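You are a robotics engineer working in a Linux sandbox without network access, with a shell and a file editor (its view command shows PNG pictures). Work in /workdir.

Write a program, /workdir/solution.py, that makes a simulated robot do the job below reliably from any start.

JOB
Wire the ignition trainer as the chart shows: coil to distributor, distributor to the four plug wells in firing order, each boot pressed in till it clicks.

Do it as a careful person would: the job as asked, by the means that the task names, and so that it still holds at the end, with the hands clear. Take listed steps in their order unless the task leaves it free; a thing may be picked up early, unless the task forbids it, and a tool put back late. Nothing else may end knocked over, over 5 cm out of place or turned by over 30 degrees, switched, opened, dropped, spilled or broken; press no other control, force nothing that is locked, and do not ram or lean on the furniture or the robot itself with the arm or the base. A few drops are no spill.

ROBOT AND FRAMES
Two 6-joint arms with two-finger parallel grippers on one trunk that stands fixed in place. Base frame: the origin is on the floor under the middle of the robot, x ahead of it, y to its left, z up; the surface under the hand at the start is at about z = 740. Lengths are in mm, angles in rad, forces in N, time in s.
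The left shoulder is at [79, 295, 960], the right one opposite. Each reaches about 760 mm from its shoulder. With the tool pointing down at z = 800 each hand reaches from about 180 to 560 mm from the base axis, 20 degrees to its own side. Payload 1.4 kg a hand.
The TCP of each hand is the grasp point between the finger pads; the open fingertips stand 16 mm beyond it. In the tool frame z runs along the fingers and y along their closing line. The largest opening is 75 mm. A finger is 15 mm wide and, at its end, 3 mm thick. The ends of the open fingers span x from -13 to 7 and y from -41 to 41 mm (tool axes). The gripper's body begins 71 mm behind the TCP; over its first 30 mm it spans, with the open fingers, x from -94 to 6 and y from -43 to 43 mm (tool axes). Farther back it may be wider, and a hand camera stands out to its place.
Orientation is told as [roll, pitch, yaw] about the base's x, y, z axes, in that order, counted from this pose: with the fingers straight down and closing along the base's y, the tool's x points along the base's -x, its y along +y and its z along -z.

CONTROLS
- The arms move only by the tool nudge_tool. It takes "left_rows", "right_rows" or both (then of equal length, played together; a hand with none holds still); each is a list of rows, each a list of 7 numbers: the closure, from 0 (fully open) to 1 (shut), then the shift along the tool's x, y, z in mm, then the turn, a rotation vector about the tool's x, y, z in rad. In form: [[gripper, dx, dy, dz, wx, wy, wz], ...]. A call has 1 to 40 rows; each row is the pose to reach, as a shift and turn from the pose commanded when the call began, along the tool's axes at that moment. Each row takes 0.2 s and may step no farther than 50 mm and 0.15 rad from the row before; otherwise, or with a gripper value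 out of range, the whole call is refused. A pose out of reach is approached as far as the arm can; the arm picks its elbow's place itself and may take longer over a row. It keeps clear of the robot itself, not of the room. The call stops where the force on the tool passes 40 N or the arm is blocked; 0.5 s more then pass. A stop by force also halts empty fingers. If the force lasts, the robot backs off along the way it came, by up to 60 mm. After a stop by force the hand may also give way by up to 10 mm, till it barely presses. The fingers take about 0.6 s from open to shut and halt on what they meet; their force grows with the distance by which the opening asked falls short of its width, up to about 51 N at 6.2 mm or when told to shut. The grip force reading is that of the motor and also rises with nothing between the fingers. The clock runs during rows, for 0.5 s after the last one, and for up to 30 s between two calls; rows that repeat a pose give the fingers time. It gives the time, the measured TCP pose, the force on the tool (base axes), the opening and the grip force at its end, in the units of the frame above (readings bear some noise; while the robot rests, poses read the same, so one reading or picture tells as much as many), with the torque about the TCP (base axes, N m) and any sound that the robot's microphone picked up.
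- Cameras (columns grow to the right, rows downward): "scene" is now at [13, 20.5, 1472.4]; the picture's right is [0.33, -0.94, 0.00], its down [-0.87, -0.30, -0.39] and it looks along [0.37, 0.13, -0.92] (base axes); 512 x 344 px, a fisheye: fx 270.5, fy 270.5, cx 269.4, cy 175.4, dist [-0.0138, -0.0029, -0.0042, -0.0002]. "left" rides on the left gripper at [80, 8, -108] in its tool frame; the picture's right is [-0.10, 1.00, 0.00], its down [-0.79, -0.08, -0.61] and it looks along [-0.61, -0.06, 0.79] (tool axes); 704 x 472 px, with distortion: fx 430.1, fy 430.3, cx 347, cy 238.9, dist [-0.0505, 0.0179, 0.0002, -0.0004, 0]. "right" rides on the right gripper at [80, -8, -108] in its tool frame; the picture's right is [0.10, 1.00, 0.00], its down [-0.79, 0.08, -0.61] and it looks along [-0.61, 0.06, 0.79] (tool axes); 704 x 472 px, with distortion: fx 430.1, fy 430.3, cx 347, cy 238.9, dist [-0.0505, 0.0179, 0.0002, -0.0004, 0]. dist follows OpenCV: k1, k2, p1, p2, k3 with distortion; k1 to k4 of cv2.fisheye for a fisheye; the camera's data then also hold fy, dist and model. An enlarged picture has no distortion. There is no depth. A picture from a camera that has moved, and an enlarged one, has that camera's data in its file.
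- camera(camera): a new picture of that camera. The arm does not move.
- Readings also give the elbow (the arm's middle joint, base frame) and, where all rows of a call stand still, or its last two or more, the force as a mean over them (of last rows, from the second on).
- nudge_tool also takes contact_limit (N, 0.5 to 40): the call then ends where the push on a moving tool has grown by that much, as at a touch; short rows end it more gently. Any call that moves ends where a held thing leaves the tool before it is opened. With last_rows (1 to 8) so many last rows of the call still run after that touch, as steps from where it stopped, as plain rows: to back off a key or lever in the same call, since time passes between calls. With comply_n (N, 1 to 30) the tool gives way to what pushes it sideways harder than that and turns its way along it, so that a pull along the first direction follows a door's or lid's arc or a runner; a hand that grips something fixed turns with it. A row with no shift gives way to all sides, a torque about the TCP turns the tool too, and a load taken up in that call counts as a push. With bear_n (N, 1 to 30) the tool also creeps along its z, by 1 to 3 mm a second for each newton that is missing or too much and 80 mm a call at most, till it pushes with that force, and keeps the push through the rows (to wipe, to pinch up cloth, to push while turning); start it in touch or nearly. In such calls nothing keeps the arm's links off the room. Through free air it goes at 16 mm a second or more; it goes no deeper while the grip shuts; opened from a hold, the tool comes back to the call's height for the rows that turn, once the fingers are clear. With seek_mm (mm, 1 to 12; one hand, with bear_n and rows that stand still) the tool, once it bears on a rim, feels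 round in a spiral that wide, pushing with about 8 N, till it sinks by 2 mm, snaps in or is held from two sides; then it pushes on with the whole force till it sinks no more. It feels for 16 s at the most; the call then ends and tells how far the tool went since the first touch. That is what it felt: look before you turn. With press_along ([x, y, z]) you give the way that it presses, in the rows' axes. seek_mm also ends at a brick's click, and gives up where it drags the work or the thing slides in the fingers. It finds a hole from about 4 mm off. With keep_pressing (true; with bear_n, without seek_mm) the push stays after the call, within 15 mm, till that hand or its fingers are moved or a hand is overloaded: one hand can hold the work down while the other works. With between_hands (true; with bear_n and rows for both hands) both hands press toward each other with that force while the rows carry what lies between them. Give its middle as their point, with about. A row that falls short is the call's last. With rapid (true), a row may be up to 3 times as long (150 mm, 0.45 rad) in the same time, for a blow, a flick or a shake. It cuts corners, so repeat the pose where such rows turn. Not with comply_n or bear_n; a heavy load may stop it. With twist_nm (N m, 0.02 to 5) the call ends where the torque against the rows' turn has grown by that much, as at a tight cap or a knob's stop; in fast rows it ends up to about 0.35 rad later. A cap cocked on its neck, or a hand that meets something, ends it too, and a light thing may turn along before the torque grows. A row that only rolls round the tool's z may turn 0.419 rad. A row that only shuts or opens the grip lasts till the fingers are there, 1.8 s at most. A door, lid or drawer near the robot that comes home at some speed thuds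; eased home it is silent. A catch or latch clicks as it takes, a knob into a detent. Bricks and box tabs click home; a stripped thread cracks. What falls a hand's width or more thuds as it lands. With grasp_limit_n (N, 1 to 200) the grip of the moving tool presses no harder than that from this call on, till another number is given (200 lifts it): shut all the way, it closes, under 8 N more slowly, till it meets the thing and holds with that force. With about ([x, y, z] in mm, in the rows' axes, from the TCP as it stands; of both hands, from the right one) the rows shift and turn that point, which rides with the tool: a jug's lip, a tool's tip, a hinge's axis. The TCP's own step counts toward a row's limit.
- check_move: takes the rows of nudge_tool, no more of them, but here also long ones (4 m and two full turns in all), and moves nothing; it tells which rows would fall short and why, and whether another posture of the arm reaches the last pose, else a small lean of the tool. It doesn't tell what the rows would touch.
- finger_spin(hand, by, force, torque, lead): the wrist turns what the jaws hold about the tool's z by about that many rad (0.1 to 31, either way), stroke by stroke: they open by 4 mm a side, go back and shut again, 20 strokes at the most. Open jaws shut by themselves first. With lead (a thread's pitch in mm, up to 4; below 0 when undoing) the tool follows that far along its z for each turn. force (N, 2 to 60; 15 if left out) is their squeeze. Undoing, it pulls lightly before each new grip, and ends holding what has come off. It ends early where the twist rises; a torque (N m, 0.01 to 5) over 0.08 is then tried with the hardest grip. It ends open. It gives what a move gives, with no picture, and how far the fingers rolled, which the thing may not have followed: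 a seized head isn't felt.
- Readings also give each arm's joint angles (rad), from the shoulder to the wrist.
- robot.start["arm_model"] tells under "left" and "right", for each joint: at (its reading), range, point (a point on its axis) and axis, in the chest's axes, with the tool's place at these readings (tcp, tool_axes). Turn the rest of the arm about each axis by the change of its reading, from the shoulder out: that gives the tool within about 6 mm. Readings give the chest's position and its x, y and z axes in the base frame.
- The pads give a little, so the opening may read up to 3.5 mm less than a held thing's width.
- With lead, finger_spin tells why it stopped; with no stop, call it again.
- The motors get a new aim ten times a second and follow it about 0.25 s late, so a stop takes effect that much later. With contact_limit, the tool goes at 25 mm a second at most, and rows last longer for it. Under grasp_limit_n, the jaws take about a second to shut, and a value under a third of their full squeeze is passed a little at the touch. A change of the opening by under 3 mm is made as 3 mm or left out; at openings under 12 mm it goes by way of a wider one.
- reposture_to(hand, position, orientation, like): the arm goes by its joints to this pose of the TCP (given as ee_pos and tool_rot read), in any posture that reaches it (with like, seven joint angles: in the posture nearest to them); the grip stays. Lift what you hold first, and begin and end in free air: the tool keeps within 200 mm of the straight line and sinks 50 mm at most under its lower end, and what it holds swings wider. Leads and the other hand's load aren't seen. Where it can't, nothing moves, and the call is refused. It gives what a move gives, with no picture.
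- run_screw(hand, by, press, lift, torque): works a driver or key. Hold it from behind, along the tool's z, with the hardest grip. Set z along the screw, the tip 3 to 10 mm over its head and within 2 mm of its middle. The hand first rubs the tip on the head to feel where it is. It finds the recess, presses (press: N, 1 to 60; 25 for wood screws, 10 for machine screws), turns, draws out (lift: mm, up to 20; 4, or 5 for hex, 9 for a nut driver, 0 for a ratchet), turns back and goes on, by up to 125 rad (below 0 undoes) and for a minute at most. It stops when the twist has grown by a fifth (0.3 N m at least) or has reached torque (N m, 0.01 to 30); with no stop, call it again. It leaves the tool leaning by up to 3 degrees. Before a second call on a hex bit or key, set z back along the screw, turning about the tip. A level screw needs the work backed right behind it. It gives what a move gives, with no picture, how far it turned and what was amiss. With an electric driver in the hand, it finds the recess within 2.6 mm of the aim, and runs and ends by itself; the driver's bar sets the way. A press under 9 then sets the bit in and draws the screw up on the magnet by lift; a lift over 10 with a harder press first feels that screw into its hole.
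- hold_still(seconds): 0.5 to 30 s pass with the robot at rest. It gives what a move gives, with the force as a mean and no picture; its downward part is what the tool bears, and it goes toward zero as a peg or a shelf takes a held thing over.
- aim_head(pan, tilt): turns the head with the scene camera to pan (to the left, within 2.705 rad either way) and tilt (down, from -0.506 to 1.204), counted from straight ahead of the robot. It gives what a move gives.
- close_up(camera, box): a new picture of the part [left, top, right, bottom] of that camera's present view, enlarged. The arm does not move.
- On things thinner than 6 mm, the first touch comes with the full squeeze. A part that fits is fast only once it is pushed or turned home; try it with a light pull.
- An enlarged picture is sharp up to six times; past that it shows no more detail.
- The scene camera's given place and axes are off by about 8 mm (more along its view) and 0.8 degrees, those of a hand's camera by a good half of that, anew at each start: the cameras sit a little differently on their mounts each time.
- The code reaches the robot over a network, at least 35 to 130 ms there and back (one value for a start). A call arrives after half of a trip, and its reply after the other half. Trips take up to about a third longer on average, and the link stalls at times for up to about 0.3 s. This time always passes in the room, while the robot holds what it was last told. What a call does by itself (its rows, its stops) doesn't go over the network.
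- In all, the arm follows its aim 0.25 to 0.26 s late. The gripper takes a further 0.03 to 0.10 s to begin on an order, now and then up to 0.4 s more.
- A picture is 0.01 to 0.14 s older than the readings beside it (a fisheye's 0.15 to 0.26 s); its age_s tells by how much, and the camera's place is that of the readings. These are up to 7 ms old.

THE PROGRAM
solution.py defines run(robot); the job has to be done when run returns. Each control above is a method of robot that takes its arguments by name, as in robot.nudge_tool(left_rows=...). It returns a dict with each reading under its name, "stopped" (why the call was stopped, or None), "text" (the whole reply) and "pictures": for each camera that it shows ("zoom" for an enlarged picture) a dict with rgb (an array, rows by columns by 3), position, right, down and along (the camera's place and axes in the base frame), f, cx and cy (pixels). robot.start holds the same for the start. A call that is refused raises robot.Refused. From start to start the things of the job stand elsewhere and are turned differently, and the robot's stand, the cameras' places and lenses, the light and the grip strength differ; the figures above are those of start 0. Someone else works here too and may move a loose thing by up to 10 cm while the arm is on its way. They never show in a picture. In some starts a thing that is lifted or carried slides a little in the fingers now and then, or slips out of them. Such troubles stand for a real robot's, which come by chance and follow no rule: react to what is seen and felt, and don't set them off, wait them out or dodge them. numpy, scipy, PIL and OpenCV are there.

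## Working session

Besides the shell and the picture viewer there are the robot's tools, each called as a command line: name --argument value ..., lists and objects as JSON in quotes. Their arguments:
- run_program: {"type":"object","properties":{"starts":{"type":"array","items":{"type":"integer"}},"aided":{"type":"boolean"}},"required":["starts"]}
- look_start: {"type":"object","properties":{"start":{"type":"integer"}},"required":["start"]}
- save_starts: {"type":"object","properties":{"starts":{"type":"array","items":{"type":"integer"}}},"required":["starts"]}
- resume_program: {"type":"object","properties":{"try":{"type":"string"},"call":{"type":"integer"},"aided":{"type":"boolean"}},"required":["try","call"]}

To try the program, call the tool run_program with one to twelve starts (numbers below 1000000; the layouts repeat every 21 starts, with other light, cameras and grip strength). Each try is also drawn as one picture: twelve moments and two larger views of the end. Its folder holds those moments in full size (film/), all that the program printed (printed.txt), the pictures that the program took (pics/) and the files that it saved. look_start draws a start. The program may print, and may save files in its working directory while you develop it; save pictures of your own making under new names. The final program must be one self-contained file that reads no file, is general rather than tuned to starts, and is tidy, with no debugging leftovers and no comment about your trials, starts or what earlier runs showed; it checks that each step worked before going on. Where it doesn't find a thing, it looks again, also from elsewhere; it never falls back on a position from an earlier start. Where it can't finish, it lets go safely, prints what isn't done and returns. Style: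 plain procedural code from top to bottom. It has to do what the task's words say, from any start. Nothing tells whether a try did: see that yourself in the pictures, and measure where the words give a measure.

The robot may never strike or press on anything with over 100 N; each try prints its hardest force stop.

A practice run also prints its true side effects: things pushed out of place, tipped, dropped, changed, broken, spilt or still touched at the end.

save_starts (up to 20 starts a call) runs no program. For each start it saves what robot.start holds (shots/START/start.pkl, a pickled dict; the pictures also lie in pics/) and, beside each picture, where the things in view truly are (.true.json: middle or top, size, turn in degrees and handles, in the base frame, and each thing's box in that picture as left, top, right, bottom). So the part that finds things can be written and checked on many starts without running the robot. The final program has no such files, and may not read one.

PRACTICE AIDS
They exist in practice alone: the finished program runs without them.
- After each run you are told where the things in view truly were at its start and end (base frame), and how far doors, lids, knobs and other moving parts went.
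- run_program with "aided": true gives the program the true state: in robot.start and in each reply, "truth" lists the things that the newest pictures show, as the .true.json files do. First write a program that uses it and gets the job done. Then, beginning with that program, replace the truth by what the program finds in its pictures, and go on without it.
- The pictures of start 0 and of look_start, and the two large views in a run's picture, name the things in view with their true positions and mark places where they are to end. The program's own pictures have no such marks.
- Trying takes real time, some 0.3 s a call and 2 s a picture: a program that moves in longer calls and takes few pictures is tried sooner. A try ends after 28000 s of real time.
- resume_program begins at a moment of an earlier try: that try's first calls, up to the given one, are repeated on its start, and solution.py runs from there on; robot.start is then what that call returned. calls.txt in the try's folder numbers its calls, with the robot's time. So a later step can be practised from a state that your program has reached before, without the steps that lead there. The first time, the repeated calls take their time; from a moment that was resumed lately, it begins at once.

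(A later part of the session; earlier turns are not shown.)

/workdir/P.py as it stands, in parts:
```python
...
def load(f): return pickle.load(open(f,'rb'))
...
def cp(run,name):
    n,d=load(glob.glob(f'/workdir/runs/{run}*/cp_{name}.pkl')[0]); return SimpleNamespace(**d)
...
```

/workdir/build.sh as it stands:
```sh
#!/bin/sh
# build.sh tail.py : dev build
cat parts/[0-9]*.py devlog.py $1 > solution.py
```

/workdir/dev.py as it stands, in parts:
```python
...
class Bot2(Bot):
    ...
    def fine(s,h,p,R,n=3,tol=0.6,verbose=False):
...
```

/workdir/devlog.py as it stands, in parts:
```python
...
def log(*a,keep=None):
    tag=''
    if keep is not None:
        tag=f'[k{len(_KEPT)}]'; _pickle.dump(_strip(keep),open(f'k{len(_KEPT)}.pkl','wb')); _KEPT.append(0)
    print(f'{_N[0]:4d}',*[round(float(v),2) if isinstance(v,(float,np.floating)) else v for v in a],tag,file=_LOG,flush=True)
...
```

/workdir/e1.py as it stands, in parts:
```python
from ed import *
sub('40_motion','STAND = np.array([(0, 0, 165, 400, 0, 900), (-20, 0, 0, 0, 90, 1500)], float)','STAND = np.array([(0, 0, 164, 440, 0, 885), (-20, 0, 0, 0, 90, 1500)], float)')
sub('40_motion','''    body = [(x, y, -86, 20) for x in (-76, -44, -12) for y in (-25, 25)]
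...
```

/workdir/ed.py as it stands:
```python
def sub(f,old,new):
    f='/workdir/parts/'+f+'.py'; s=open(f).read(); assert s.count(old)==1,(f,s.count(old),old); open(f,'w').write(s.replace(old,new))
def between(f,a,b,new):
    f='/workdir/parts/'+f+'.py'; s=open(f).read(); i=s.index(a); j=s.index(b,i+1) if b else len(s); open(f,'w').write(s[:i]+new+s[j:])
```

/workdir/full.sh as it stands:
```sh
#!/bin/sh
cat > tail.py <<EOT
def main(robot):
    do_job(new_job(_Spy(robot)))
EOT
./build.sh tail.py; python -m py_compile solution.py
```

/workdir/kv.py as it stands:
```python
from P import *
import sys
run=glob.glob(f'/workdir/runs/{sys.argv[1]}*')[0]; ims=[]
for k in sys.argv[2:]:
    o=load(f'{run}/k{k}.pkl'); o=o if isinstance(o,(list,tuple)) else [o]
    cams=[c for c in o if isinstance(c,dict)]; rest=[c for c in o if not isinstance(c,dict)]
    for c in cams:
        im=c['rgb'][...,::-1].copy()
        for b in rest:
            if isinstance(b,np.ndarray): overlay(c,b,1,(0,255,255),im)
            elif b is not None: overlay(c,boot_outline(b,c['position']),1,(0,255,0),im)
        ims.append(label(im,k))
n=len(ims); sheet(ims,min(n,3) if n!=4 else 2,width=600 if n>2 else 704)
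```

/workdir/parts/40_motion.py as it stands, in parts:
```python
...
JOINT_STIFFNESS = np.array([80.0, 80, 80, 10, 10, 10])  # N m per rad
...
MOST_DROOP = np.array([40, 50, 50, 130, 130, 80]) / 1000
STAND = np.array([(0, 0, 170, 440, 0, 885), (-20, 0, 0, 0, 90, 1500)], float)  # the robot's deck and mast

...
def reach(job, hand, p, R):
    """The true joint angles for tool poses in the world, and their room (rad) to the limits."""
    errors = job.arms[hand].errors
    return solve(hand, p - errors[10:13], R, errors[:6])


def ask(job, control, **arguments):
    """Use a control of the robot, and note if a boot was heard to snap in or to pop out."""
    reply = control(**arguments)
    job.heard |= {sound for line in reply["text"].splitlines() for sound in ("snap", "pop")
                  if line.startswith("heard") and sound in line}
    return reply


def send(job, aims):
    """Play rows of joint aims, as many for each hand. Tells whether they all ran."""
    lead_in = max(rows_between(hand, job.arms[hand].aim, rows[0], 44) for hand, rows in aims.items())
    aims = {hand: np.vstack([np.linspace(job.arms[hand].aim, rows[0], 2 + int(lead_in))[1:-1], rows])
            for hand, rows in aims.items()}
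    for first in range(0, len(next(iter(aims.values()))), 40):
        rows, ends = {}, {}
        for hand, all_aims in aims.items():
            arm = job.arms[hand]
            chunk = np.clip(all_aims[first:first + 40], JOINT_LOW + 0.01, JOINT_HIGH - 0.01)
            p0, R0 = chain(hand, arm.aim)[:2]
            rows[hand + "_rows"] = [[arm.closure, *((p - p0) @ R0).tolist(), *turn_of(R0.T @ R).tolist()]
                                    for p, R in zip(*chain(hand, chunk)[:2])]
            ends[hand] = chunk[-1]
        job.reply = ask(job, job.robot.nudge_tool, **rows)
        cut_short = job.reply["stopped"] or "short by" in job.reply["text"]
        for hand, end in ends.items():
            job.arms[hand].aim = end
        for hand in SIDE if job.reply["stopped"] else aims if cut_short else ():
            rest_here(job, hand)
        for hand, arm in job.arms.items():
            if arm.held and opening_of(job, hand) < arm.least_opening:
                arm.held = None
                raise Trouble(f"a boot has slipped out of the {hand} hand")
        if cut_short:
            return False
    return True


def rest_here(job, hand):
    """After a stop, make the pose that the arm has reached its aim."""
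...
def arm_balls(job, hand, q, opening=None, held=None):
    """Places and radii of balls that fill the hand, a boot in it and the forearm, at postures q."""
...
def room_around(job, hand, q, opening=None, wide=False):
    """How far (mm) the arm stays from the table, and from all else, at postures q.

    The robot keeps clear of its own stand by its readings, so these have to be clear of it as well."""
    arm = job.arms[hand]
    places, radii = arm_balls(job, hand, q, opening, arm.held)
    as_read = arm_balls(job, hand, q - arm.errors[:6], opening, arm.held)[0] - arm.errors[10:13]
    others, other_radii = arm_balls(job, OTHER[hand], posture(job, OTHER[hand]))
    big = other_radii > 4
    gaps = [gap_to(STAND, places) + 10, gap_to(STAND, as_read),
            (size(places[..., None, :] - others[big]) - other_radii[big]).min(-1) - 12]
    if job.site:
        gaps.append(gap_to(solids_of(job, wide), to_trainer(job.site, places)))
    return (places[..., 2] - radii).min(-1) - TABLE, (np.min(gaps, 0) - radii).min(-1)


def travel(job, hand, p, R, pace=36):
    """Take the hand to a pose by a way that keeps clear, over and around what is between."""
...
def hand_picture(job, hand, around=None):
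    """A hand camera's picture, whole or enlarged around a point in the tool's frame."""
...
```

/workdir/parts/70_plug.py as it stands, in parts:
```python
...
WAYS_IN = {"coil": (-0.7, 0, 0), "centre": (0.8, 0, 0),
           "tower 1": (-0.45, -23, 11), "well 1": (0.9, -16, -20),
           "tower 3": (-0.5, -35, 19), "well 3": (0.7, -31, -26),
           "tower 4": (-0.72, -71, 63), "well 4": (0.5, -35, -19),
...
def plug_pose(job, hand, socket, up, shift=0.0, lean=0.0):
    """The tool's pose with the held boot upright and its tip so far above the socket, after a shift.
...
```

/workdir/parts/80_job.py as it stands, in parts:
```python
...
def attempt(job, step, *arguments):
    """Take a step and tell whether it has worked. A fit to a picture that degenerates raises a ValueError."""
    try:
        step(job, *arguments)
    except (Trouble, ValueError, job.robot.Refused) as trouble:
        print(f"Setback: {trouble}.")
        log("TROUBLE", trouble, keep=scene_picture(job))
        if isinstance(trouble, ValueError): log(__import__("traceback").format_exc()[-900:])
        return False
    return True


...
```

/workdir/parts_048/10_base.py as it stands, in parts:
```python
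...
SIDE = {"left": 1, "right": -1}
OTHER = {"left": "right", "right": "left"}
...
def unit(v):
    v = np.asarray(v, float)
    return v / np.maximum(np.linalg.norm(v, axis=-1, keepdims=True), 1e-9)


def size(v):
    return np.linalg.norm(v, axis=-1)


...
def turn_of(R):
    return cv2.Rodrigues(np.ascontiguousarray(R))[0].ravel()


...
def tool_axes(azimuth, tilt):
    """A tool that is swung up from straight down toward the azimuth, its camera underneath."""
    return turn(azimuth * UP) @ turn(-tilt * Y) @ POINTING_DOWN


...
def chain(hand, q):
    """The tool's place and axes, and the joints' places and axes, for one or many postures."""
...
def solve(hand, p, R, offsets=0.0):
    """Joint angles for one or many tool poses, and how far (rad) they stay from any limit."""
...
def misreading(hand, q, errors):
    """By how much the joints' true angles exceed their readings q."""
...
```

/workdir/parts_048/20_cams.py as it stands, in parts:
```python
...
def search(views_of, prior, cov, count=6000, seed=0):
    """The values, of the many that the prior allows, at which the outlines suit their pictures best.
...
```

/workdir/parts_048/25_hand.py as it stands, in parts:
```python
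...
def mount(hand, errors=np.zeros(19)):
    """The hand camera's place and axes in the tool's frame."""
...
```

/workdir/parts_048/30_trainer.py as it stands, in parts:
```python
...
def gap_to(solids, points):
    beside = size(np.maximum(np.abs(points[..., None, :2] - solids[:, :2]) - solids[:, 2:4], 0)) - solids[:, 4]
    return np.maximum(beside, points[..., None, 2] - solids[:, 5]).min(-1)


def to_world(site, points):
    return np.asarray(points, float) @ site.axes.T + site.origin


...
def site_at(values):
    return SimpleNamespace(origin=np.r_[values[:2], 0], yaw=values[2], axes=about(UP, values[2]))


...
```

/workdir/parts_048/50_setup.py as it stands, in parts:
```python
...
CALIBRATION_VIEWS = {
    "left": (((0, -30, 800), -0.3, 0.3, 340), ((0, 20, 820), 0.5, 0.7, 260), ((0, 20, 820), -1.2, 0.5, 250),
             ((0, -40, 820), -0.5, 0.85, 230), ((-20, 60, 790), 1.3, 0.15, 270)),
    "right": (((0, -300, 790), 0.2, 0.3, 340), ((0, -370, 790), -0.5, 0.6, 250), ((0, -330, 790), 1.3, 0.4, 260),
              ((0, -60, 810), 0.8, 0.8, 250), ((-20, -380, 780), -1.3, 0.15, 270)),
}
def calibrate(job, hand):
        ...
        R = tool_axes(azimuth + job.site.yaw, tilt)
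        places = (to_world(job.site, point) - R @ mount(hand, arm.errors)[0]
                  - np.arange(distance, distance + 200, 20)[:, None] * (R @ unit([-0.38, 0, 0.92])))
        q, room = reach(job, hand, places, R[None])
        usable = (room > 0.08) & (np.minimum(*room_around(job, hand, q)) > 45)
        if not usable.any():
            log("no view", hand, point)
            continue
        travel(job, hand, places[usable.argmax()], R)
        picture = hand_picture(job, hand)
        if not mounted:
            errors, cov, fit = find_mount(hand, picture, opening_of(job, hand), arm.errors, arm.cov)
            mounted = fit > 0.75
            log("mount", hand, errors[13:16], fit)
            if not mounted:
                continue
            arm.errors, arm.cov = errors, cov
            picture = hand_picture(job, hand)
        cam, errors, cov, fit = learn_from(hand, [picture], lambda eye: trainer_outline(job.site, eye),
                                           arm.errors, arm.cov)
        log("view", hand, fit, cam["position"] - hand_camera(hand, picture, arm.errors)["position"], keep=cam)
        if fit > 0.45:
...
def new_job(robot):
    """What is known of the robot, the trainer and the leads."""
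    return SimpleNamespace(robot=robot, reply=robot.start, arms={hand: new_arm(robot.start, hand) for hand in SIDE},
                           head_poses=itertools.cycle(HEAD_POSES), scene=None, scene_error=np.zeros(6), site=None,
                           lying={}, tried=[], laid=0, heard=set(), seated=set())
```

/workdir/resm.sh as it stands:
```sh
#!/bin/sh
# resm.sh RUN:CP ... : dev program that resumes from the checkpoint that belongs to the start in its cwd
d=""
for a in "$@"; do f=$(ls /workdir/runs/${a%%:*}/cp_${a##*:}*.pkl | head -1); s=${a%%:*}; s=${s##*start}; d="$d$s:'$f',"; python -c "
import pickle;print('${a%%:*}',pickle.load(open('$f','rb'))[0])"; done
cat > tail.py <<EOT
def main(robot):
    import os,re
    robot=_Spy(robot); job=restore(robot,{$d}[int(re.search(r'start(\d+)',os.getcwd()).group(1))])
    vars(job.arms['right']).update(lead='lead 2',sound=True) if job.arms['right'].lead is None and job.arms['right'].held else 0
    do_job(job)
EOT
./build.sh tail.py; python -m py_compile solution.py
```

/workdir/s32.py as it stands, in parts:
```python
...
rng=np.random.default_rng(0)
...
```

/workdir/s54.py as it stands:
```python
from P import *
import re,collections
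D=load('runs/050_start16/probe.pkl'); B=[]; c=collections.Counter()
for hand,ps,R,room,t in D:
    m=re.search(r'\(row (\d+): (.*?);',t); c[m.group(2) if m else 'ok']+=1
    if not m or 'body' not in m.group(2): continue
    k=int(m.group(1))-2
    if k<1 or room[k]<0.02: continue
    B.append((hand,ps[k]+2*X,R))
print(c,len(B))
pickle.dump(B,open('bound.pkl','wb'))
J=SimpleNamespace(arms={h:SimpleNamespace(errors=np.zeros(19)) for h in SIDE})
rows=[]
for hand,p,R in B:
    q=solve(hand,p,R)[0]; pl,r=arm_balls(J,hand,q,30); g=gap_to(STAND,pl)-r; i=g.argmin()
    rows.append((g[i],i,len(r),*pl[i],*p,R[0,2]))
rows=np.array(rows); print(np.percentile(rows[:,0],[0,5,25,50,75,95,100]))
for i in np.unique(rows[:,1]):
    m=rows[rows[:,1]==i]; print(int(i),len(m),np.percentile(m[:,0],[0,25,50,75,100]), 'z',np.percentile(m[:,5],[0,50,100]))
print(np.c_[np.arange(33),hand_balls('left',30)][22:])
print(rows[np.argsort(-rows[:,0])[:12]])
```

```bash
cd /workdir && cat > s63.py <<'EOF'
from P import *
for o in ((451,121.5,0),(449,175,0),(500,120,0)):
  site=site_at(np.r_[o,np.zeros(6)])
  hand='left'
  for point,azimuth,tilt,distance in CALIBRATION_VIEWS[hand]:
        R=tool_axes(azimuth,tilt)
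        p=to_world(site,point)-R@mount(hand,np.zeros(19))[0]-distance*(R@unit([-0.38,0,0.92]))
        q,room=solve(hand,p,R); print(o,azimuth,q,chain(hand,q)[2].round().tolist()[2:5])
job=cp('054_start21','fronttower1'); 
q=reach(job,'left',*plug_pose(job,'left','tower 1',-13))[0]-job.arms['left'].errors[:6]; print(q,chain('left',q)[2].round().tolist())
EOF
python s63.py; grep -l "robot's body" runs/0[345]*/log.txt; grep -h "robot's body" runs/0[34]*/log.txt | cut -c1-200 | head -20; ls runs/054_start37 | head -30; sed -n 14,20p runs/054_start37/calls.txt
```

```text
(451, 121.5, 0) -0.3 [0.58 0.15 1.65 1.06 1.65 0.27] [[109.0, 268.0, 1221.0], [320.0, 130.0, 1225.0], [338.0, 118.0, 1154.0]]
(451, 121.5, 0) 0.5 [0.8  0.27 1.85 0.79 2.24 1.22] [[123.0, 235.0, 1214.0], [291.0, 63.0, 1136.0], [302.0, 51.0, 1064.0]]
(451, 121.5, 0) -1.2 [ 0.16  0.24  1.81  0.83  1.14 -0.98] [[141.0, 287.0, 1217.0], [383.0, 248.0, 1159.0], [402.0, 245.0, 1088.0]]
(451, 121.5, 0) -0.5 [ 0.55 -0.04  2.48 -0.15  1.6   0.03] [[68.0, 295.0, 1224.0], [242.0, 190.0, 1075.0], [290.0, 161.0, 1026.0]]
(451, 121.5, 0) 1.3 [0.37 0.51 1.38 1.27 1.72 1.67] [[198.0, 246.0, 1191.0], [433.0, 154.0, 1171.0], [432.0, 155.0, 1097.0]]
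(449, 175, 0) -0.3 [0.43 0.04 1.77 1.04 1.61 0.13] [[88.0, 287.0, 1224.0], [316.0, 181.0, 1225.0], [336.0, 172.0, 1154.0]]
(449, 175, 0) 0.5 [0.68 0.12 2.05 0.67 2.21 1.08] [[99.0, 268.0, 1222.0], [283.0, 119.0, 1135.0], [300.0, 105.0, 1064.0]]
(449, 175, 0) -1.2 [ 0.01  0.23  1.81  0.9   1.11 -1.15] [[140.0, 300.0, 1217.0], [386.0, 298.0, 1160.0], [400.0, 298.0, 1088.0]]
(449, 175, 0) -0.5 [ 0.36 -0.14  2.57 -0.13  1.47 -0.09] [[43.0, 306.0, 1221.0], [236.0, 234.0, 1075.0], [288.0, 214.0, 1026.0]]
(449, 175, 0) 1.3 [0.24 0.43 1.49 1.21 1.72 1.54] [[186.0, 269.0, 1200.0], [429.0, 208.0, 1171.0], [430.0, 208.0, 1097.0]]
(500, 120, 0) -0.3 [0.51 0.31 1.44 1.09 1.63 0.2 ] [[149.0, 250.0, 1211.0], [368.0, 127.0, 1225.0], [387.0, 117.0, 1154.0]]
(500, 120, 0) 0.5 [0.71 0.39 1.7  0.76 2.22 1.11] [[151.0, 222.0, 1204.0], [335.0, 64.0, 1135.0], [351.0, 50.0, 1064.0]]
(500, 120, 0) -1.2 [ 0.14  0.42  1.56  0.9   1.14 -1.  ] [[186.0, 282.0, 1201.0], [432.0, 246.0, 1159.0], [451.0, 243.0, 1088.0]]
(500, 120, 0) -0.5 [ 0.47  0.12  2.31 -0.14  1.55 -0.02] [[106.0, 277.0, 1222.0], [289.0, 184.0, 1075.0], [339.0, 159.0, 1026.0]]
(500, 120, 0) 1.3 [0.34 0.72 1.04 1.39 1.72 1.64] [[244.0, 236.0, 1158.0], [481.0, 153.0, 1171.0], [481.0, 153.0, 1097.0]]
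[ 0.34  0.21  2.77 -1.04  1.46 -0.02] [[60.0, 300.0, 960.0], [79.0, 293.0, 960.0], [131.0, 275.0, 1218.0], [223.0, 241.0, 986.0], [288.0, 218.0, 958.0], [288.0, 218.0, 958.0]]
runs/032_start0/log.txt
runs/041_start17/log.txt
runs/041_start7/log.txt
runs/048_start16/log.txt
runs/049_start16/log.txt
runs/051_start16/log.txt
runs/054_start21/log.txt
runs/054_start37/log.txt
runs/054_start38/log.txt
 300   ! nudge_tool None ["right hand out of reach, approached as far as the arm can: row 1 (row 1: the arm would meet the robot's body; short by 4.0 mm and 0.0 rad)"] 
 210   ! nudge_tool stopped in row 15 (left hand): the arm was blocked; the commanded pose is now the measured one ["left hand out of reach, approached as far as the arm can: row 14 (row 14: the arm w
 320   ! nudge_tool stopped in row 16 (left hand): the arm was blocked; the commanded pose is now the measured one ["left hand out of reach, approached as far as the arm can: row 15 (row 15: the arm w
 285   ! nudge_tool None ["left hand out of reach, approached as far as the arm can: row 8 (row 8: the arm would meet the robot's body; short by 6.0 mm and 0.017 rad)"] 
 455   ! nudge_tool None ["right hand out of reach, approached as far as the arm can: row 33 (row 33: the arm would meet the robot's body; short by 10.0 mm and 0.122 rad)"] 
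 467   ! nudge_tool None ["left hand out of reach, approached as far as the arm can: row 2 (row 2: the arm would meet the robot's body; short by 4.0 mm and 0.0 rad)"] 
 469   ! nudge_tool None ["left hand out of reach, approached as far as the arm can: row 1 (row 1: the arm would meet the robot's body; short by 12.0 mm and 0.017 rad)"] 
 471   ! nudge_tool None ["left hand out of reach, approached as far as the arm can: row 1 (row 1: the arm would meet the robot's body; short by 6.0 mm and 0.017 rad)"] 
 475   ! nudge_tool None ["left hand out of reach, approached as far as the arm can: row 1 (row 1: the arm would meet the robot's body; short by 8.0 mm and 0.0 rad)"] 
 485   ! nudge_tool None ["right hand out of reach, approached as far as the arm can: row 33 (row 33: the arm would meet the robot's body; short by 6.0 mm and 0.07 rad)"] 
 497   ! nudge_tool None ["left hand out of reach, approached as far as the arm can: row 2 (row 2: the arm would meet the robot's body; short by 6.0 mm and 0.0 rad)"] 
 499   ! nudge_tool None ["left hand out of reach, approached as far as the arm can: row 1 (row 1: the arm would meet the robot's body; short by 16.0 mm and 0.017 rad)"] 
 501   ! nudge_tool None ["left hand out of reach, approached as far as the arm can: row 1 (row 1: the arm would meet the robot's body; short by 13.0 mm and 0.017 rad)"] 
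 514   ! nudge_tool None ["right hand out of reach, approached as far as the arm can: row 33 (row 33: the arm would meet the robot's body; short by 7.0 mm and 0.087 rad)"] 
 526   ! nudge_tool None ["left hand out of reach, approached as far as the arm can: row 2 (row 2: the arm would meet the robot's body; short by 11.0 mm and 0.0 rad)"] 
 528   ! nudge_tool None ["left hand out of reach, approached as far as the arm can: row 1 (row 1: the arm would meet the robot's body; short by 11.0 mm and 0.017 rad)"] 
 530   ! nudge_tool None ["left hand out of reach, approached as far as the arm can: row 1 (row 1: the arm would meet the robot's body; short by 7.0 mm and 0.017 rad)"] 
 534   ! nudge_tool None ["left hand out of reach, approached as far as the arm can: row 1 (row 1: the arm would meet the robot's body; short by 7.0 mm and 0.017 rad)"] 
 544   ! nudge_tool None ["right hand out of reach, approached as far as the arm can: row 33 (row 33: the arm would meet the robot's body; short by 6.0 mm and 0.07 rad)"] 
   0 left hand would fall short: row 38, 39 (row 38: the arm would meet the robot's body; short by 8.0 mm and 0.0 rad; no clear posture reaches the last pose from here) 
calls.txt
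film
film.png
k0.pkl
k1.pkl
k10.pkl
k11.pkl
k12.pkl
k13.pkl
k14.pkl
k15.pkl
k16.pkl
k17.pkl
k18.pkl
k19.pkl
k2.pkl
k20.pkl
k21.pkl
k22.pkl
k23.pkl
k24.pkl
k25.pkl
k26.pkl
k27.pkl
k28.pkl
k29.pkl
k3.pkl
k30.pkl
k31.pkl
k32.pkl
14 29.8 s nudge_tool
15 30.0 s camera
16 33.4 s nudge_tool
17 34.2 s reposture_to
18 34.4 s camera
19 40.1 s nudge_tool
20 41.4 s aim_head
```

```bash
cd /workdir && python kv.py 054_start37 3 4; cat runs/050_start16/../../s54.py >/dev/null; ls runs/050_start16; cat runs/050_start16/solution.py 2>/dev/null | tail -40
```

```text
calls.txt
film
film.png
log.txt
printed.txt
probe.pkl
solution.py
def checkpoint(job,name):
    d={k:v for k,v in vars(job).items() if k not in('robot','head_poses')}; _pickle.dump((_N[0],_strip(d)),open(f'cp_{name}.pkl','wb')); log('CHECKPOINT',name)
def restore(robot,path):
    n,d=_pickle.load(open(path,'rb')); _N[0]=n; j=new_job(robot); d.pop('reply')
    for h in SIDE: d['arms'][h]=SimpleNamespace(**{**vars(j.arms[h]),**vars(d['arms'][h])})
    vars(j).update(d); j.seated=set(j.seated); return j
def run(robot):
    import traceback
    try: main(robot)
    except Exception: log(traceback.format_exc()[-900:]); print('EXCEPTION')
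def truth(job,pat='boot',cam='scene'):
    r=job.robot.camera(camera=cam); T=r.get('truth') or []
    T=T.get('things',T) if isinstance(T,dict) else T
    return [t for t in T if pat in t['name']]
def where(job,hand,socket,tag):
    b=held_boot(job,hand); way=way_into(job,socket); d=b.tip-mouth_of(job,socket)
    log(' ',socket,tag,np.array([d@way,d@np.cross(UP,way),d[2]]),'tilt',np.degrees([b.axis@way,b.axis@np.cross(UP,way)]).round(1),'wind',np.round(1000*(job.arms[hand].aim-readings(job,hand))).astype(int),'droop',np.round(1000*job.arms[hand].slack[:,0]).astype(int),round(job.reply['time']))
def main(robot):
    job=new_job(robot)
    for h in SIDE: job.reply=robot.start; rest_here(job,h)
    for h in SIDE: travel(job,h,np.array([330,SIDE[h]*330,950]),tool_axes(0,0.1))
    r=robot.nudge_tool(left_rows=[[1-31/75,0,0,0,0,0,0]]*5,right_rows=[[1-31/75,0,0,0,0,0,0]]*5)
    out=[]; rng=np.random.default_rng(0)
    for n in range(700):
        hand='left' if n%4 else 'right'; s=SIDE[hand]
        p0,R0=chain(hand,job.arms[hand].aim)[:2]
        ax=heading(s*(np.pi/2 if n%3 else -np.pi/2)+rng.normal()*(0.15 if n%2 else 0.7))
        b=new_boot('short','red',np.array([300,s*rng.uniform(0,520),749.]),ax)
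        app=about(ax,rng.uniform(-0.9,0.9))@-UP
        p,R=grip_pose(b,app,rng.choice([1.07,1.07,1.57,-1.57]))
        p=p+UP*rng.choice([0,0,30,60,120])
        ps=[p-X*(20+4*k) for k in range(38)]
        q,room=solve(hand,np.array(ps),R[None].repeat(38,0))
        if room[0]<0.05: continue
        rows=[[1-31/75,*((pp-p0)@R0).tolist(),*turn_of(R0.T@R).tolist()] for pp in [p+100*UP]+ps]
        try: r=robot.check_move(**{hand+'_rows':rows})
        except robot.Refused as e: log('refused',e); continue
        out.append((hand,np.array(ps),R,room,r['text']))
        pass
    _pickle.dump(out,open('probe.pkl','wb')); print(len(out))
```

View /workdir/v/m.png

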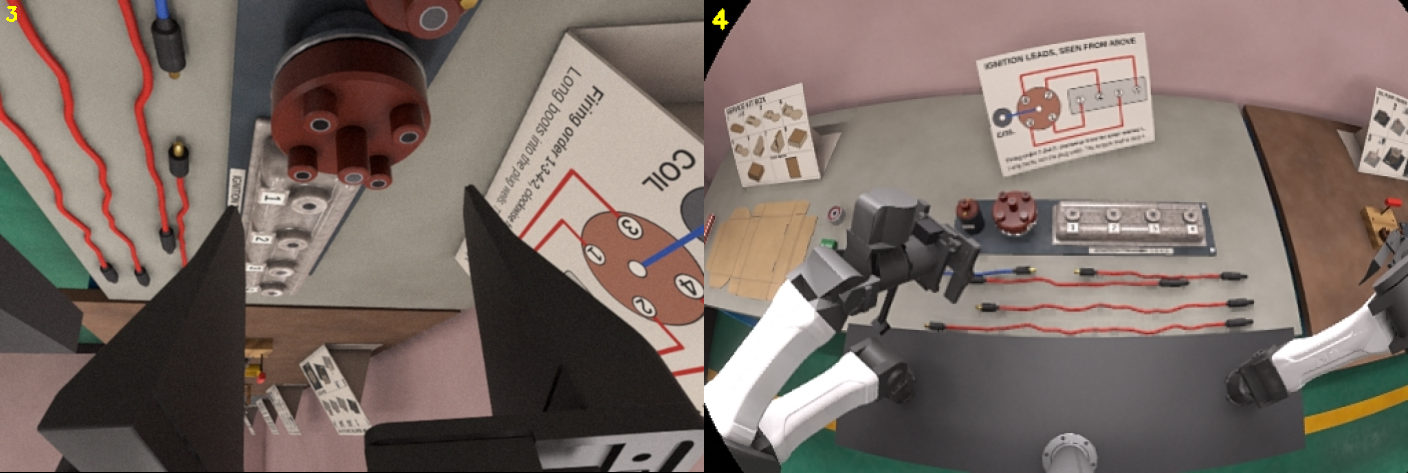

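```bash
cd /workdir && cat > tail.py <<'EOF'
def main(robot):
    job=new_job(robot)
    for h in SIDE: job.reply=robot.start; rest_here(job,h)
    for h in SIDE: travel(job,h,np.array([400,SIDE[h]*400,1000]),tool_axes(0,0.4))
    r=robot.nudge_tool(left_rows=[[1-31/75,0,0,0,0,0,0]]*5,right_rows=[[1-31/75,0,0,0,0,0,0]]*5)
    out=[]; rng=np.random.default_rng(0)
    for n in range(1100):
        hand='left' if n%4 else 'right'
        p0,R0=chain(hand,job.arms[hand].aim)[:2]
        b=rng.uniform([-0.9,-0.8,2.3,-1.45,0.7,-1.9],[1.2,0.6,3.0,1.3,2.4,1.9])
        if n%3==0: b=rng.uniform([-0.2,-0.5,2.5,-1.3,1.2,-0.5],[0.9,0.5,3.0,0.2,1.9,0.5])
        a=b.copy(); a[1]=max(0.1,b[1]); a[2]=1.5
        qs=np.vstack([(job.arms[hand].aim+a)/2,np.linspace(a,b,39)])
        P,R=chain(hand,qs)[:2]
        rows=[[1-31/75,*((pp-p0)@R0).tolist(),*turn_of(R0.T@RR).tolist()] for pp,RR in zip(P,R)]
        try: r=robot.check_move(**{hand+'_rows':rows})
        except robot.Refused as e: log('refused',e); continue
        out.append((hand,qs,r['text']))
    _pickle.dump(out,open('probe.pkl','wb')); print(len(out))
EOF
./build.sh tail.py
```

```text
(no output)
```

run_program --starts '[37]' --aided true

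```text
start 37: the program ran to its end; ended at 150 s after 1105 calls; force stops 0; side effects: none; picture: runs/055_start37/film.png
truly, at the start (base frame, mm): blue coil lead middle [322.0, 243.0, 745.0]; short boot middle [312.0, 391.0, 749.0], turned 4.0 degrees; short boot middle [332.0, 96.0, 749.0], turned -176.0 degrees; shortest red lead middle [323.0, -194.0, 745.0]; short boot middle [330.0, -27.0, 749.0], turned -1.0 degrees; long boot middle [318.0, -372.0, 749.0], turned 178.0 degrees; short red lead middle [306.0, -2.0, 745.0]; short boot middle [308.0, 210.0, 749.0], turned 7.0 degrees; long boot middle [304.0, -226.0, 749.0], turned 4.0 degrees; long red lead middle [250.0, -95.0, 744.0]; short boot middle [246.0, 177.0, 749.0], turned 3.0 degrees; long boot middle [254.0, -378.0, 749.0], turned -179.0 degrees; longest red lead middle [204.0, -35.0, 744.0]; short boot middle [199.0, 288.0, 749.0], turned 101.0 degrees; long boot middle [208.0, -368.0, 749.0], turned 1.0 degrees
truly, at the end (base frame, mm): blue coil lead middle [322.0, 243.0, 745.0]; short boot middle [312.0, 391.0, 749.0], turned 4.0 degrees; short boot middle [332.0, 96.0, 749.0], turned -176.0 degrees; shortest red lead middle [323.0, -194.0, 745.0]; short boot middle [330.0, -27.0, 749.0], turned -1.0 degrees; long boot middle [318.0, -372.0, 749.0], turned 178.0 degrees; short red lead middle [306.0, -2.0, 745.0]; short boot middle [308.0, 210.0, 749.0], turned 7.0 degrees; long boot middle [304.0, -226.0, 749.0], turned 4.0 degrees; long red lead middle [250.0, -95.0, 744.0]; short boot middle [246.0, 177.0, 749.0], turned 3.0 degrees; long boot middle [254.0, -378.0, 749.0], turned -179.0 degrees; longest red lead middle [204.0, -35.0, 744.0]; short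 boot middle [199.0, 288.0, 749.0], turned 101.0 degrees; long boot middle [208.0, -368.0, 749.0], turned 1.0 degrees; oil seal carton middle [375.0, 632.0, 749.0], turned -95.0 degrees
1100
```

```bash
cd /workdir; ./full.sh; cat > s64.py <<'EOF'
from P import *
import re,collections
D=load('runs/055_start37/probe.pkl'); B=[]; F=[]; c=collections.Counter()
for hand,qs,t in D:
    m=re.search(r'\(row (\d+): (.*?);',t); c[m.group(2) if m else 'ok']+=1
    if not m: F+= [(hand,qs[-1])]; continue
    k=int(m.group(1))-1
    if 'body' in m.group(2) and k>=2: B.append((hand,(qs[k]+qs[k-1])/2))
print(c,len(B),len(F)); pickle.dump((B,F),open('bound2.pkl','wb'))
J=SimpleNamespace(arms={h:SimpleNamespace(errors=np.zeros(19)) for h in SIDE})
rows=[]
for hand,q in B:
    pl,r=arm_balls(J,hand,q,31); g=gap_to(STAND,pl)-r; sh=size(pl[:-6]-(79,300*SIDE[hand],960))-r[:-6]
    rows.append((g.min(),g.argmin(),sh.min(),sh.argmin(),*q))
rows=np.array(rows); print(np.percentile(rows[:,0],[0,5,25,50,75,95,100]))
print(rows[rows[:,0]>15][:45])
EOF
python s64.py
```

```text
Counter({'ok': 787, "the arm would meet the robot's body": 312, "the arm can't take that pose from this posture": 1}) 312 787
[-38.3  -18.   -11.51  -5.51  -2.5    8.93  57.33]
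[[35.96  1.   65.21 36.   -0.59 -0.44  2.42  0.92  2.21  0.04]
 [15.93 13.   68.44 36.   -0.35 -0.35  2.45  0.95  2.19 -0.09]
 [57.33 10.   43.39 36.   -0.25 -0.41  2.47  0.77  1.19 -0.05]
 [50.92  0.   47.62 36.    0.87 -0.43  2.35  1.24  0.82 -0.61]
 [21.99  1.   54.72 36.    0.31 -0.42  2.38  1.16  1.93  0.37]
 [28.   36.   54.4  36.   -0.23 -0.51  2.63  0.62  0.72 -0.38]
 [22.2   0.   44.73 36.    0.24 -0.53  2.49  1.09  2.12  0.76]
 [30.49  5.   53.25 36.   -0.56 -0.41  2.51  0.7   2.32  0.22]
 [16.83  0.   46.9  36.    0.19  0.2   2.45  0.78  1.91  0.15]
 [23.25  8.   47.87 36.   -0.69 -0.16  2.45  1.06  0.83 -0.63]
 [16.73 12.   47.58 25.   -0.58 -0.37  2.62  1.2   1.04  1.49]]
```

```bash
cd /workdir && cat > s65.py <<'EOF'
from P import *
job=cp('054_start21','fronttower1'); hand='left'
job.arms[hand].held_=job.arms[hand].held
q=reach(job,'left',*plug_pose(job,'left','tower 1',-13))[0]; arm=job.arms[hand]
rest=q-misreading(hand,q,arm.errors)+arm.slack[:,0]
p,R,points,axes=chain(hand,q); sl=np.cross(axes,p+R@arm.held.tip-points)
for F in(0,10,20,26):
    w=rest-F*sl[:,2]/1000/JOINT_STIFFNESS
    pl,r=arm_balls(job,hand,w,16); pl-=arm.errors[10:13]; g=gap_to(STAND,pl)-r; sh=size(pl-(79,300,960))-r
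    print(F,w,g.min(),g.argmin(),pl[g.argmin()],sh[:-6].min(),sh[-3:])
job.site=site_at(np.r_[451,121.5,0,np.zeros(6)]); job.seated=set(); arm.held=None; arm.errors[:]=0; job.reply['left_gripper_width']=75
job.reply['right_ee_pos']=[170,-580,990]
point,azimuth,tilt,distance=CALIBRATION_VIEWS[hand][3]
R=tool_axes(azimuth,tilt)
ps=to_world(job.site,point)-R@mount(hand,np.zeros(19))[0]-np.arange(distance,distance+200,20)[:,None]*(R@unit([-0.38,0,0.92]))
q,room=solve(hand,ps,R[None]); print(room,room_around(job,hand,q)[1]); pl,r=arm_balls(job,hand,q,75)
print((size(pl[:,:-6]-(79,300,960))-r[:-6]).min(1),pl[:,36],q[:,2])
B,Fr=load('bound2.pkl')
J=SimpleNamespace(arms={h:SimpleNamespace(errors=np.zeros(19)) for h in SIDE})
def S(hand,q):
    pl,r=arm_balls(J,hand,q,31); pl=pl*(1,SIDE[hand],1); return pl,r
rows=[]
for hand,q in B:
    pl,r=S(hand,q); g=gap_to(STAND,pl)-r
    i=g.argmin(); rows.append((g[i],i,*pl[i]))
rows=np.array(rows)
for i in np.unique(rows[:,1]): m=rows[rows[:,1]==i]; print(int(i),len(m),np.percentile(m[:,0],[0,25,50,75,100]).round(),np.percentile(m[:,4],[0,50,100]).round())
fr=np.array([[ (gap_to(STAND,S(h,q)[0])-S(h,q)[1]).min(),(size(S(h,q)[0]-(79,300,960))-S(h,q)[1])[:-6].min(),(size(S(h,q)[0]-(79,300,960))-S(h,q)[1])[-3:].min(),q[2]] for h,q in Fr])
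print(np.percentile(fr,[0,1,5,25,99],axis=0))
EOF
python s65.py
```

```text
0 [ 0.34  0.21  2.77 -1.05  1.45 -0.02] 63.15110181946693 41 [223.08 241.48 986.15] 222.91336865477206 [117.61 119.69 186.81]
10 [ 0.34  0.26  2.81 -0.83  1.46 -0.02] 49.59253271729534 36 [237.59 241.24 796.02] 203.4281008440555 [110.27 109.91 169.5 ]
20 [ 0.34  0.3   2.85 -0.61  1.47 -0.02] -11.018333418342024 36 [176.98 263.34 788.46] 180.9753831133878 [103.01 100.06 149.8 ]
26 [ 0.34  0.33  2.88 -0.48  1.47 -0.02] -18.0 36 [141.44 276.31 792.62] 162.2117551680823 [ 98.71  94.13 137.01]
[0.57 0.52 0.47 0.43 0.4  0.37 0.35 0.35 0.35 0.36] [34.18 40.64 33.14 16.53 17.33 23.8  30.26 36.72 43.19 41.35]
[199.55 179.6  159.65 139.73 119.82  99.94  80.11  60.37  40.81  21.68] [[254.35 189.16 894.48]
 [237.74 198.23 900.94]
 [221.14 207.3  907.41]
 [204.53 216.38 913.87]
 [187.92 225.45 920.33]
 [171.31 234.53 926.8 ]
 [154.7  243.6  933.26]
 [138.09 252.67 939.72]
 [121.48 261.75 946.19]
 [104.87 270.82 952.65]] [2.48 2.54 2.58 2.62 2.66 2.68 2.7  2.71 2.71 2.69]
0 7 [-2. -2.  5. 20. 51.] [794. 846. 937.]
1 6 [-38. -23.   5.  19.  36.] [844. 887. 922.]
2 11 [-2. -2. -2. -2. -2.] [779. 868. 884.]
3 9 [-2. -2. -2. -2. -2.] [798. 865. 884.]
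4 21 [-4. -4. -4. -4. -3.] [803. 878. 884.]
5 17 [-4. -4. -4. -4. 30.] [787. 878. 919.]
6 4 [-6. -5. -4. -4. -4.] [854. 884. 888.]
7 3 [-6. -6. -6. -6. -5.] [832. 877. 877.]
8 4 [-10.  -9.   3.  17.  23.] [812. 888. 915.]
9 6 [-10. -10.  -8.  -5.  -4.] [876. 881. 889.]
10 8 [-12. -10.  -9.  -2.  57.] [860. 885. 949.]
11 7 [-12. -12. -11.  -9.  -2.] [830. 881. 887.]
12 9 [-2. -2. -2. -1. 17.] [824. 873. 904.]
13 5 [-2. -1.  7. 10. 16.] [847. 894. 903.]
15 1 [0. 0. 0. 0. 0.] [799. 799. 799.]
20 2 [-2. -2. -1. -1. -1.] [869. 875. 881.]
21 1 [-2. -2. -2. -2. -2.] [880. 880. 880.]
22 1 [-5. -5. -5. -5. -5.] [881. 881. 881.]
24 6 [-5. -4.  4.  9. 13.] [821. 890. 903.]
25 8 [-20. -13. -12.  -9.  -6.] [864. 891. 898.]
27 3 [-16. -14. -12. -10.  -8.] [851. 889. 897.]
29 2 [-5. -5. -5. -5. -5.] [858. 870. 882.]
30 13 [-17. -13.  -9.  -8.  -5.] [821. 893. 900.]
32 6 [-11.  -8.  -8.  -6.  -5.] [809. 869. 900.]
33 2 [-4. -4. -4. -4. -4.] [842. 847. 852.]
34 3 [-22. -21. -21. -19. -17.] [874. 901. 906.]
35 1 [-9. -9. -9. -9. -9.] [886. 886. 886.]
36 142 [-29. -18.  -9.  -5.  28.] [ 769.  847. 1001.]
42 4 [-23. -19. -16. -14. -11.] [880. 897. 899.]
[[-59.05  47.9   58.2    2.3 ]
 [-18.    62.24  65.13   2.31]
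 [ -4.91  98.23  77.22   2.35]
 [ 28.21 166.66 113.74   2.5 ]
 [178.98 332.4  204.84   2.99]]
```

```bash
cd /workdir
python - <<'EOF'
from ed import *
sub('40_motion','''STAND = np.array([(0, 0, 170, 440, 0, 885), (-20, 0, 0, 0, 90, 1500)], float)  # the robot's deck and mast''',
'''# The robot's deck, mast and shoulders.
STAND = np.array([(0, 0, 170, 440, 0, 885), (-20, 0, 0, 0, 90, 1500), (70, 300, 0, 0, 75, 1020), (70, -300, 0, 0, 75, 1020)],
                 float)''')
sub('40_motion','gap_to(STAND, as_read),','gap_to(STAND, as_read) - job.berth,')
sub('40_motion','''    """Use a control of the robot, and note if a boot was heard to snap in or to pop out."""
    reply = control(**arguments)
''','''    """Use a control of the robot. Notes if a boot was heard to snap in or to pop out, and if the body was in the way."""
    reply = control(**arguments)
    job.cramped |= "robot's body" in reply["text"]
''')
sub('50_setup','lying={}, tried=[], laid=0, heard=set(), seated=set())','lying={}, tried=[], laid=0, cramped=False, berth=0.0, heard=set(), seated=set())')
sub('80_job','''    """Take a step and tell whether it has worked. A fit to a picture that degenerates raises a ValueError."""
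    try:
        step(job, *arguments)
    except (Trouble, ValueError, job.robot.Refused) as trouble:
        print(f"Setback: {trouble}.")
''','''    """Take a step and tell whether it has worked. A fit to a picture that degenerates raises a ValueError.

    If the robot's body was in the way, the next attempt gives it a wider berth."""
    job.cramped = False
    try:
        step(job, *arguments)
    except (Trouble, ValueError, job.robot.Refused) as trouble:
        print(f"Setback: {trouble}.")
        job.berth = job.berth + 7 if job.cramped else 0.0
''')
sub('80_job','''        return False
    return True
''','''        return False
    job.berth = 0.0
    return True
''')
sub('50_setup','''        travel(job, hand, places[usable.argmax()], R)
        picture = hand_picture(job, hand)
''','''        try:
            travel(job, hand, places[usable.argmax()], R)
        except Trouble:
            continue
        picture = hand_picture(job, hand)
''')
sub('70_plug','"tower 1": (-0.45, -23, 11)','"tower 1": (-0.65, -20, 15)')
sub('70_plug','"tower 3": (-0.5, -35, 19)','"tower 3": (-0.6, -33, 23)')
EOF
cat > s66.py <<'EOF'
from P import *
B,Fr=load('bound2.pkl'); B1=[(h,solve(h,p,R)[0]) for h,p,R in load('bound.pkl')]
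J=SimpleNamespace(arms={h:SimpleNamespace(errors=np.zeros(19)) for h in SIDE})
def g(h,q): pl,r=arm_balls(J,h,q,31); return (gap_to(STAND,pl)-r).min()
for S in (B,B1,Fr): print(np.percentile([g(*e) for e in S],[0,5,25,50,75,95,99,100]).round(1))
job=cp('054_start21','fronttower1'); job.berth=0; job.seated=set()
for h in SIDE: job.arms[h].held=None; job.arms[h].errors[:]=0; job.reply[h+'_gripper_width']=75
for x0 in(440,455,500,550):
 for y0 in (20,120,175,275):
  job.site=site_at(np.r_[x0,y0,0,np.zeros(6)]); out=[]
  for hand in SIDE:
   job.reply[OTHER[hand]+'_ee_pos']=[170,580*SIDE[OTHER[hand]],990]; job.reply[OTHER[hand]+'_tool_rot']=[0,-.15,SIDE[OTHER[hand]]]
   for point,azimuth,tilt,distance in CALIBRATION_VIEWS[hand]:
    R=tool_axes(azimuth,tilt)
    ps=to_world(job.site,point)-R@mount(hand,np.zeros(19))[0]-np.arange(distance,distance+200,20)[:,None]*(R@unit([-0.38,0,0.92]))
    q,room=solve(hand,ps,R[None]); c=np.minimum(*room_around(job,hand,q)); u=(room>.08)&(c>45); u2=(room>.08)&(c>30)
    out.append(f"{u.argmax() if u.any() else '-'}/{u2.argmax() if u2.any() else '-'}")
  print(x0,y0,out)
EOF
python s66.py
```

```text
[-47.5 -27.6 -17.3  -8.2  -3.5  -1.1   1.1   3.1]
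[-56.3 -31.7 -18.3 -10.7  -5.5  -2.5   1.5   2.5]
[-59.1 -15.1   6.5  30.   53.8  85.5 110.4 127.5]
440 20 ['0/0', '1/0', '0/0', '-/0', '0/0', '0/0', '0/0', '0/0', '0/0', '0/0']
440 120 ['0/0', '1/0', '0/0', '-/0', '0/0', '0/0', '0/0', '0/0', '0/0', '0/0']
440 175 ['0/0', '1/0', '0/0', '-/0', '0/0', '0/0', '0/0', '0/0', '0/0', '0/0']
440 275 ['0/0', '1/0', '0/0', '-/0', '0/0', '0/0', '0/0', '0/0', '0/0', '0/0']
455 20 ['0/0', '0/0', '0/0', '-/0', '0/0', '0/0', '0/0', '0/0', '0/0', '0/0']
455 120 ['0/0', '0/0', '0/0', '-/0', '0/0', '0/0', '0/0', '0/0', '0/0', '0/0']
455 175 ['0/0', '0/0', '0/0', '-/0', '0/0', '0/0', '0/0', '0/0', '0/0', '0/0']
455 275 ['0/0', '0/0', '0/0', '-/0', '0/0', '0/0', '0/0', '0/0', '0/0', '0/0']
500 20 ['0/0', '0/0', '0/0', '2/0', '-/-', '0/0', '0/0', '0/0', '0/0', '0/0']
500 120 ['0/0', '0/0', '0/0', '2/0', '0/0', '0/0', '0/0', '0/0', '0/0', '0/0']
500 175 ['0/0', '0/0', '0/0', '2/0', '0/0', '0/0', '0/0', '0/0', '0/0', '0/0']
500 275 ['0/0', '0/0', '0/0', '2/0', '0/0', '0/0', '0/0', '0/0', '0/0', '-/-']
550 20 ['2/2', '0/0', '0/0', '2/0', '-/-', '0/0', '0/0', '0/0', '0/0', '0/0']
550 120 ['0/0', '0/0', '0/0', '2/0', '-/-', '0/0', '0/0', '0/0', '0/0', '0/0']
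550 175 ['0/0', '0/0', '0/0', '2/0', '-/-', '0/0', '0/0', '0/0', '0/0', '-/-']
550 275 ['0/0', '0/0', '0/0', '2/0', '0/0', '0/0', '0/0', '0/0', '0/0', '-/-']
```

```bash
cd /workdir && for v in "(0, -20, 830), -0.7, 0.85, 240" "(0, -20, 830), -0.8, 0.85, 250" "(0, -40, 830), -0.75, 0.85, 260"; do python - <<EOF
import re
s=open('s66.py').read().replace("job=cp(","CALIBRATION_VIEWS['left']=(($v),); CALIBRATION_VIEWS['right']=()\njob=cp(").replace("for S in (B,B1,Fr)","for S in ()").replace("print(x0,y0,out)","print(out[0],end=' ')")
exec(s); print()
EOF
done
```

```text
0/0 0/0 0/0 0/0 0/0 0/0 0/0 0/0 0/0 0/0 0/0 0/0 0/0 0/0 0/0 0/0 
1/0 1/0 1/0 1/0 1/0 1/0 1/0 1/0 1/0 1/0 1/0 1/0 1/0 1/0 1/0 1/0 
0/0 0/0 0/0 0/0 0/0 0/0 0/0 0/0 0/0 0/0 0/0 0/0 0/0 0/0 0/0 0/0 
```

```bash
cd /workdir && python - <<'EOF'
from ed import *
sub('50_setup','((0, -40, 820), -0.5, 0.85, 230)','((0, -20, 830), -0.7, 0.85, 240)')
EOF
./full.sh
```

```text
(no output)
```

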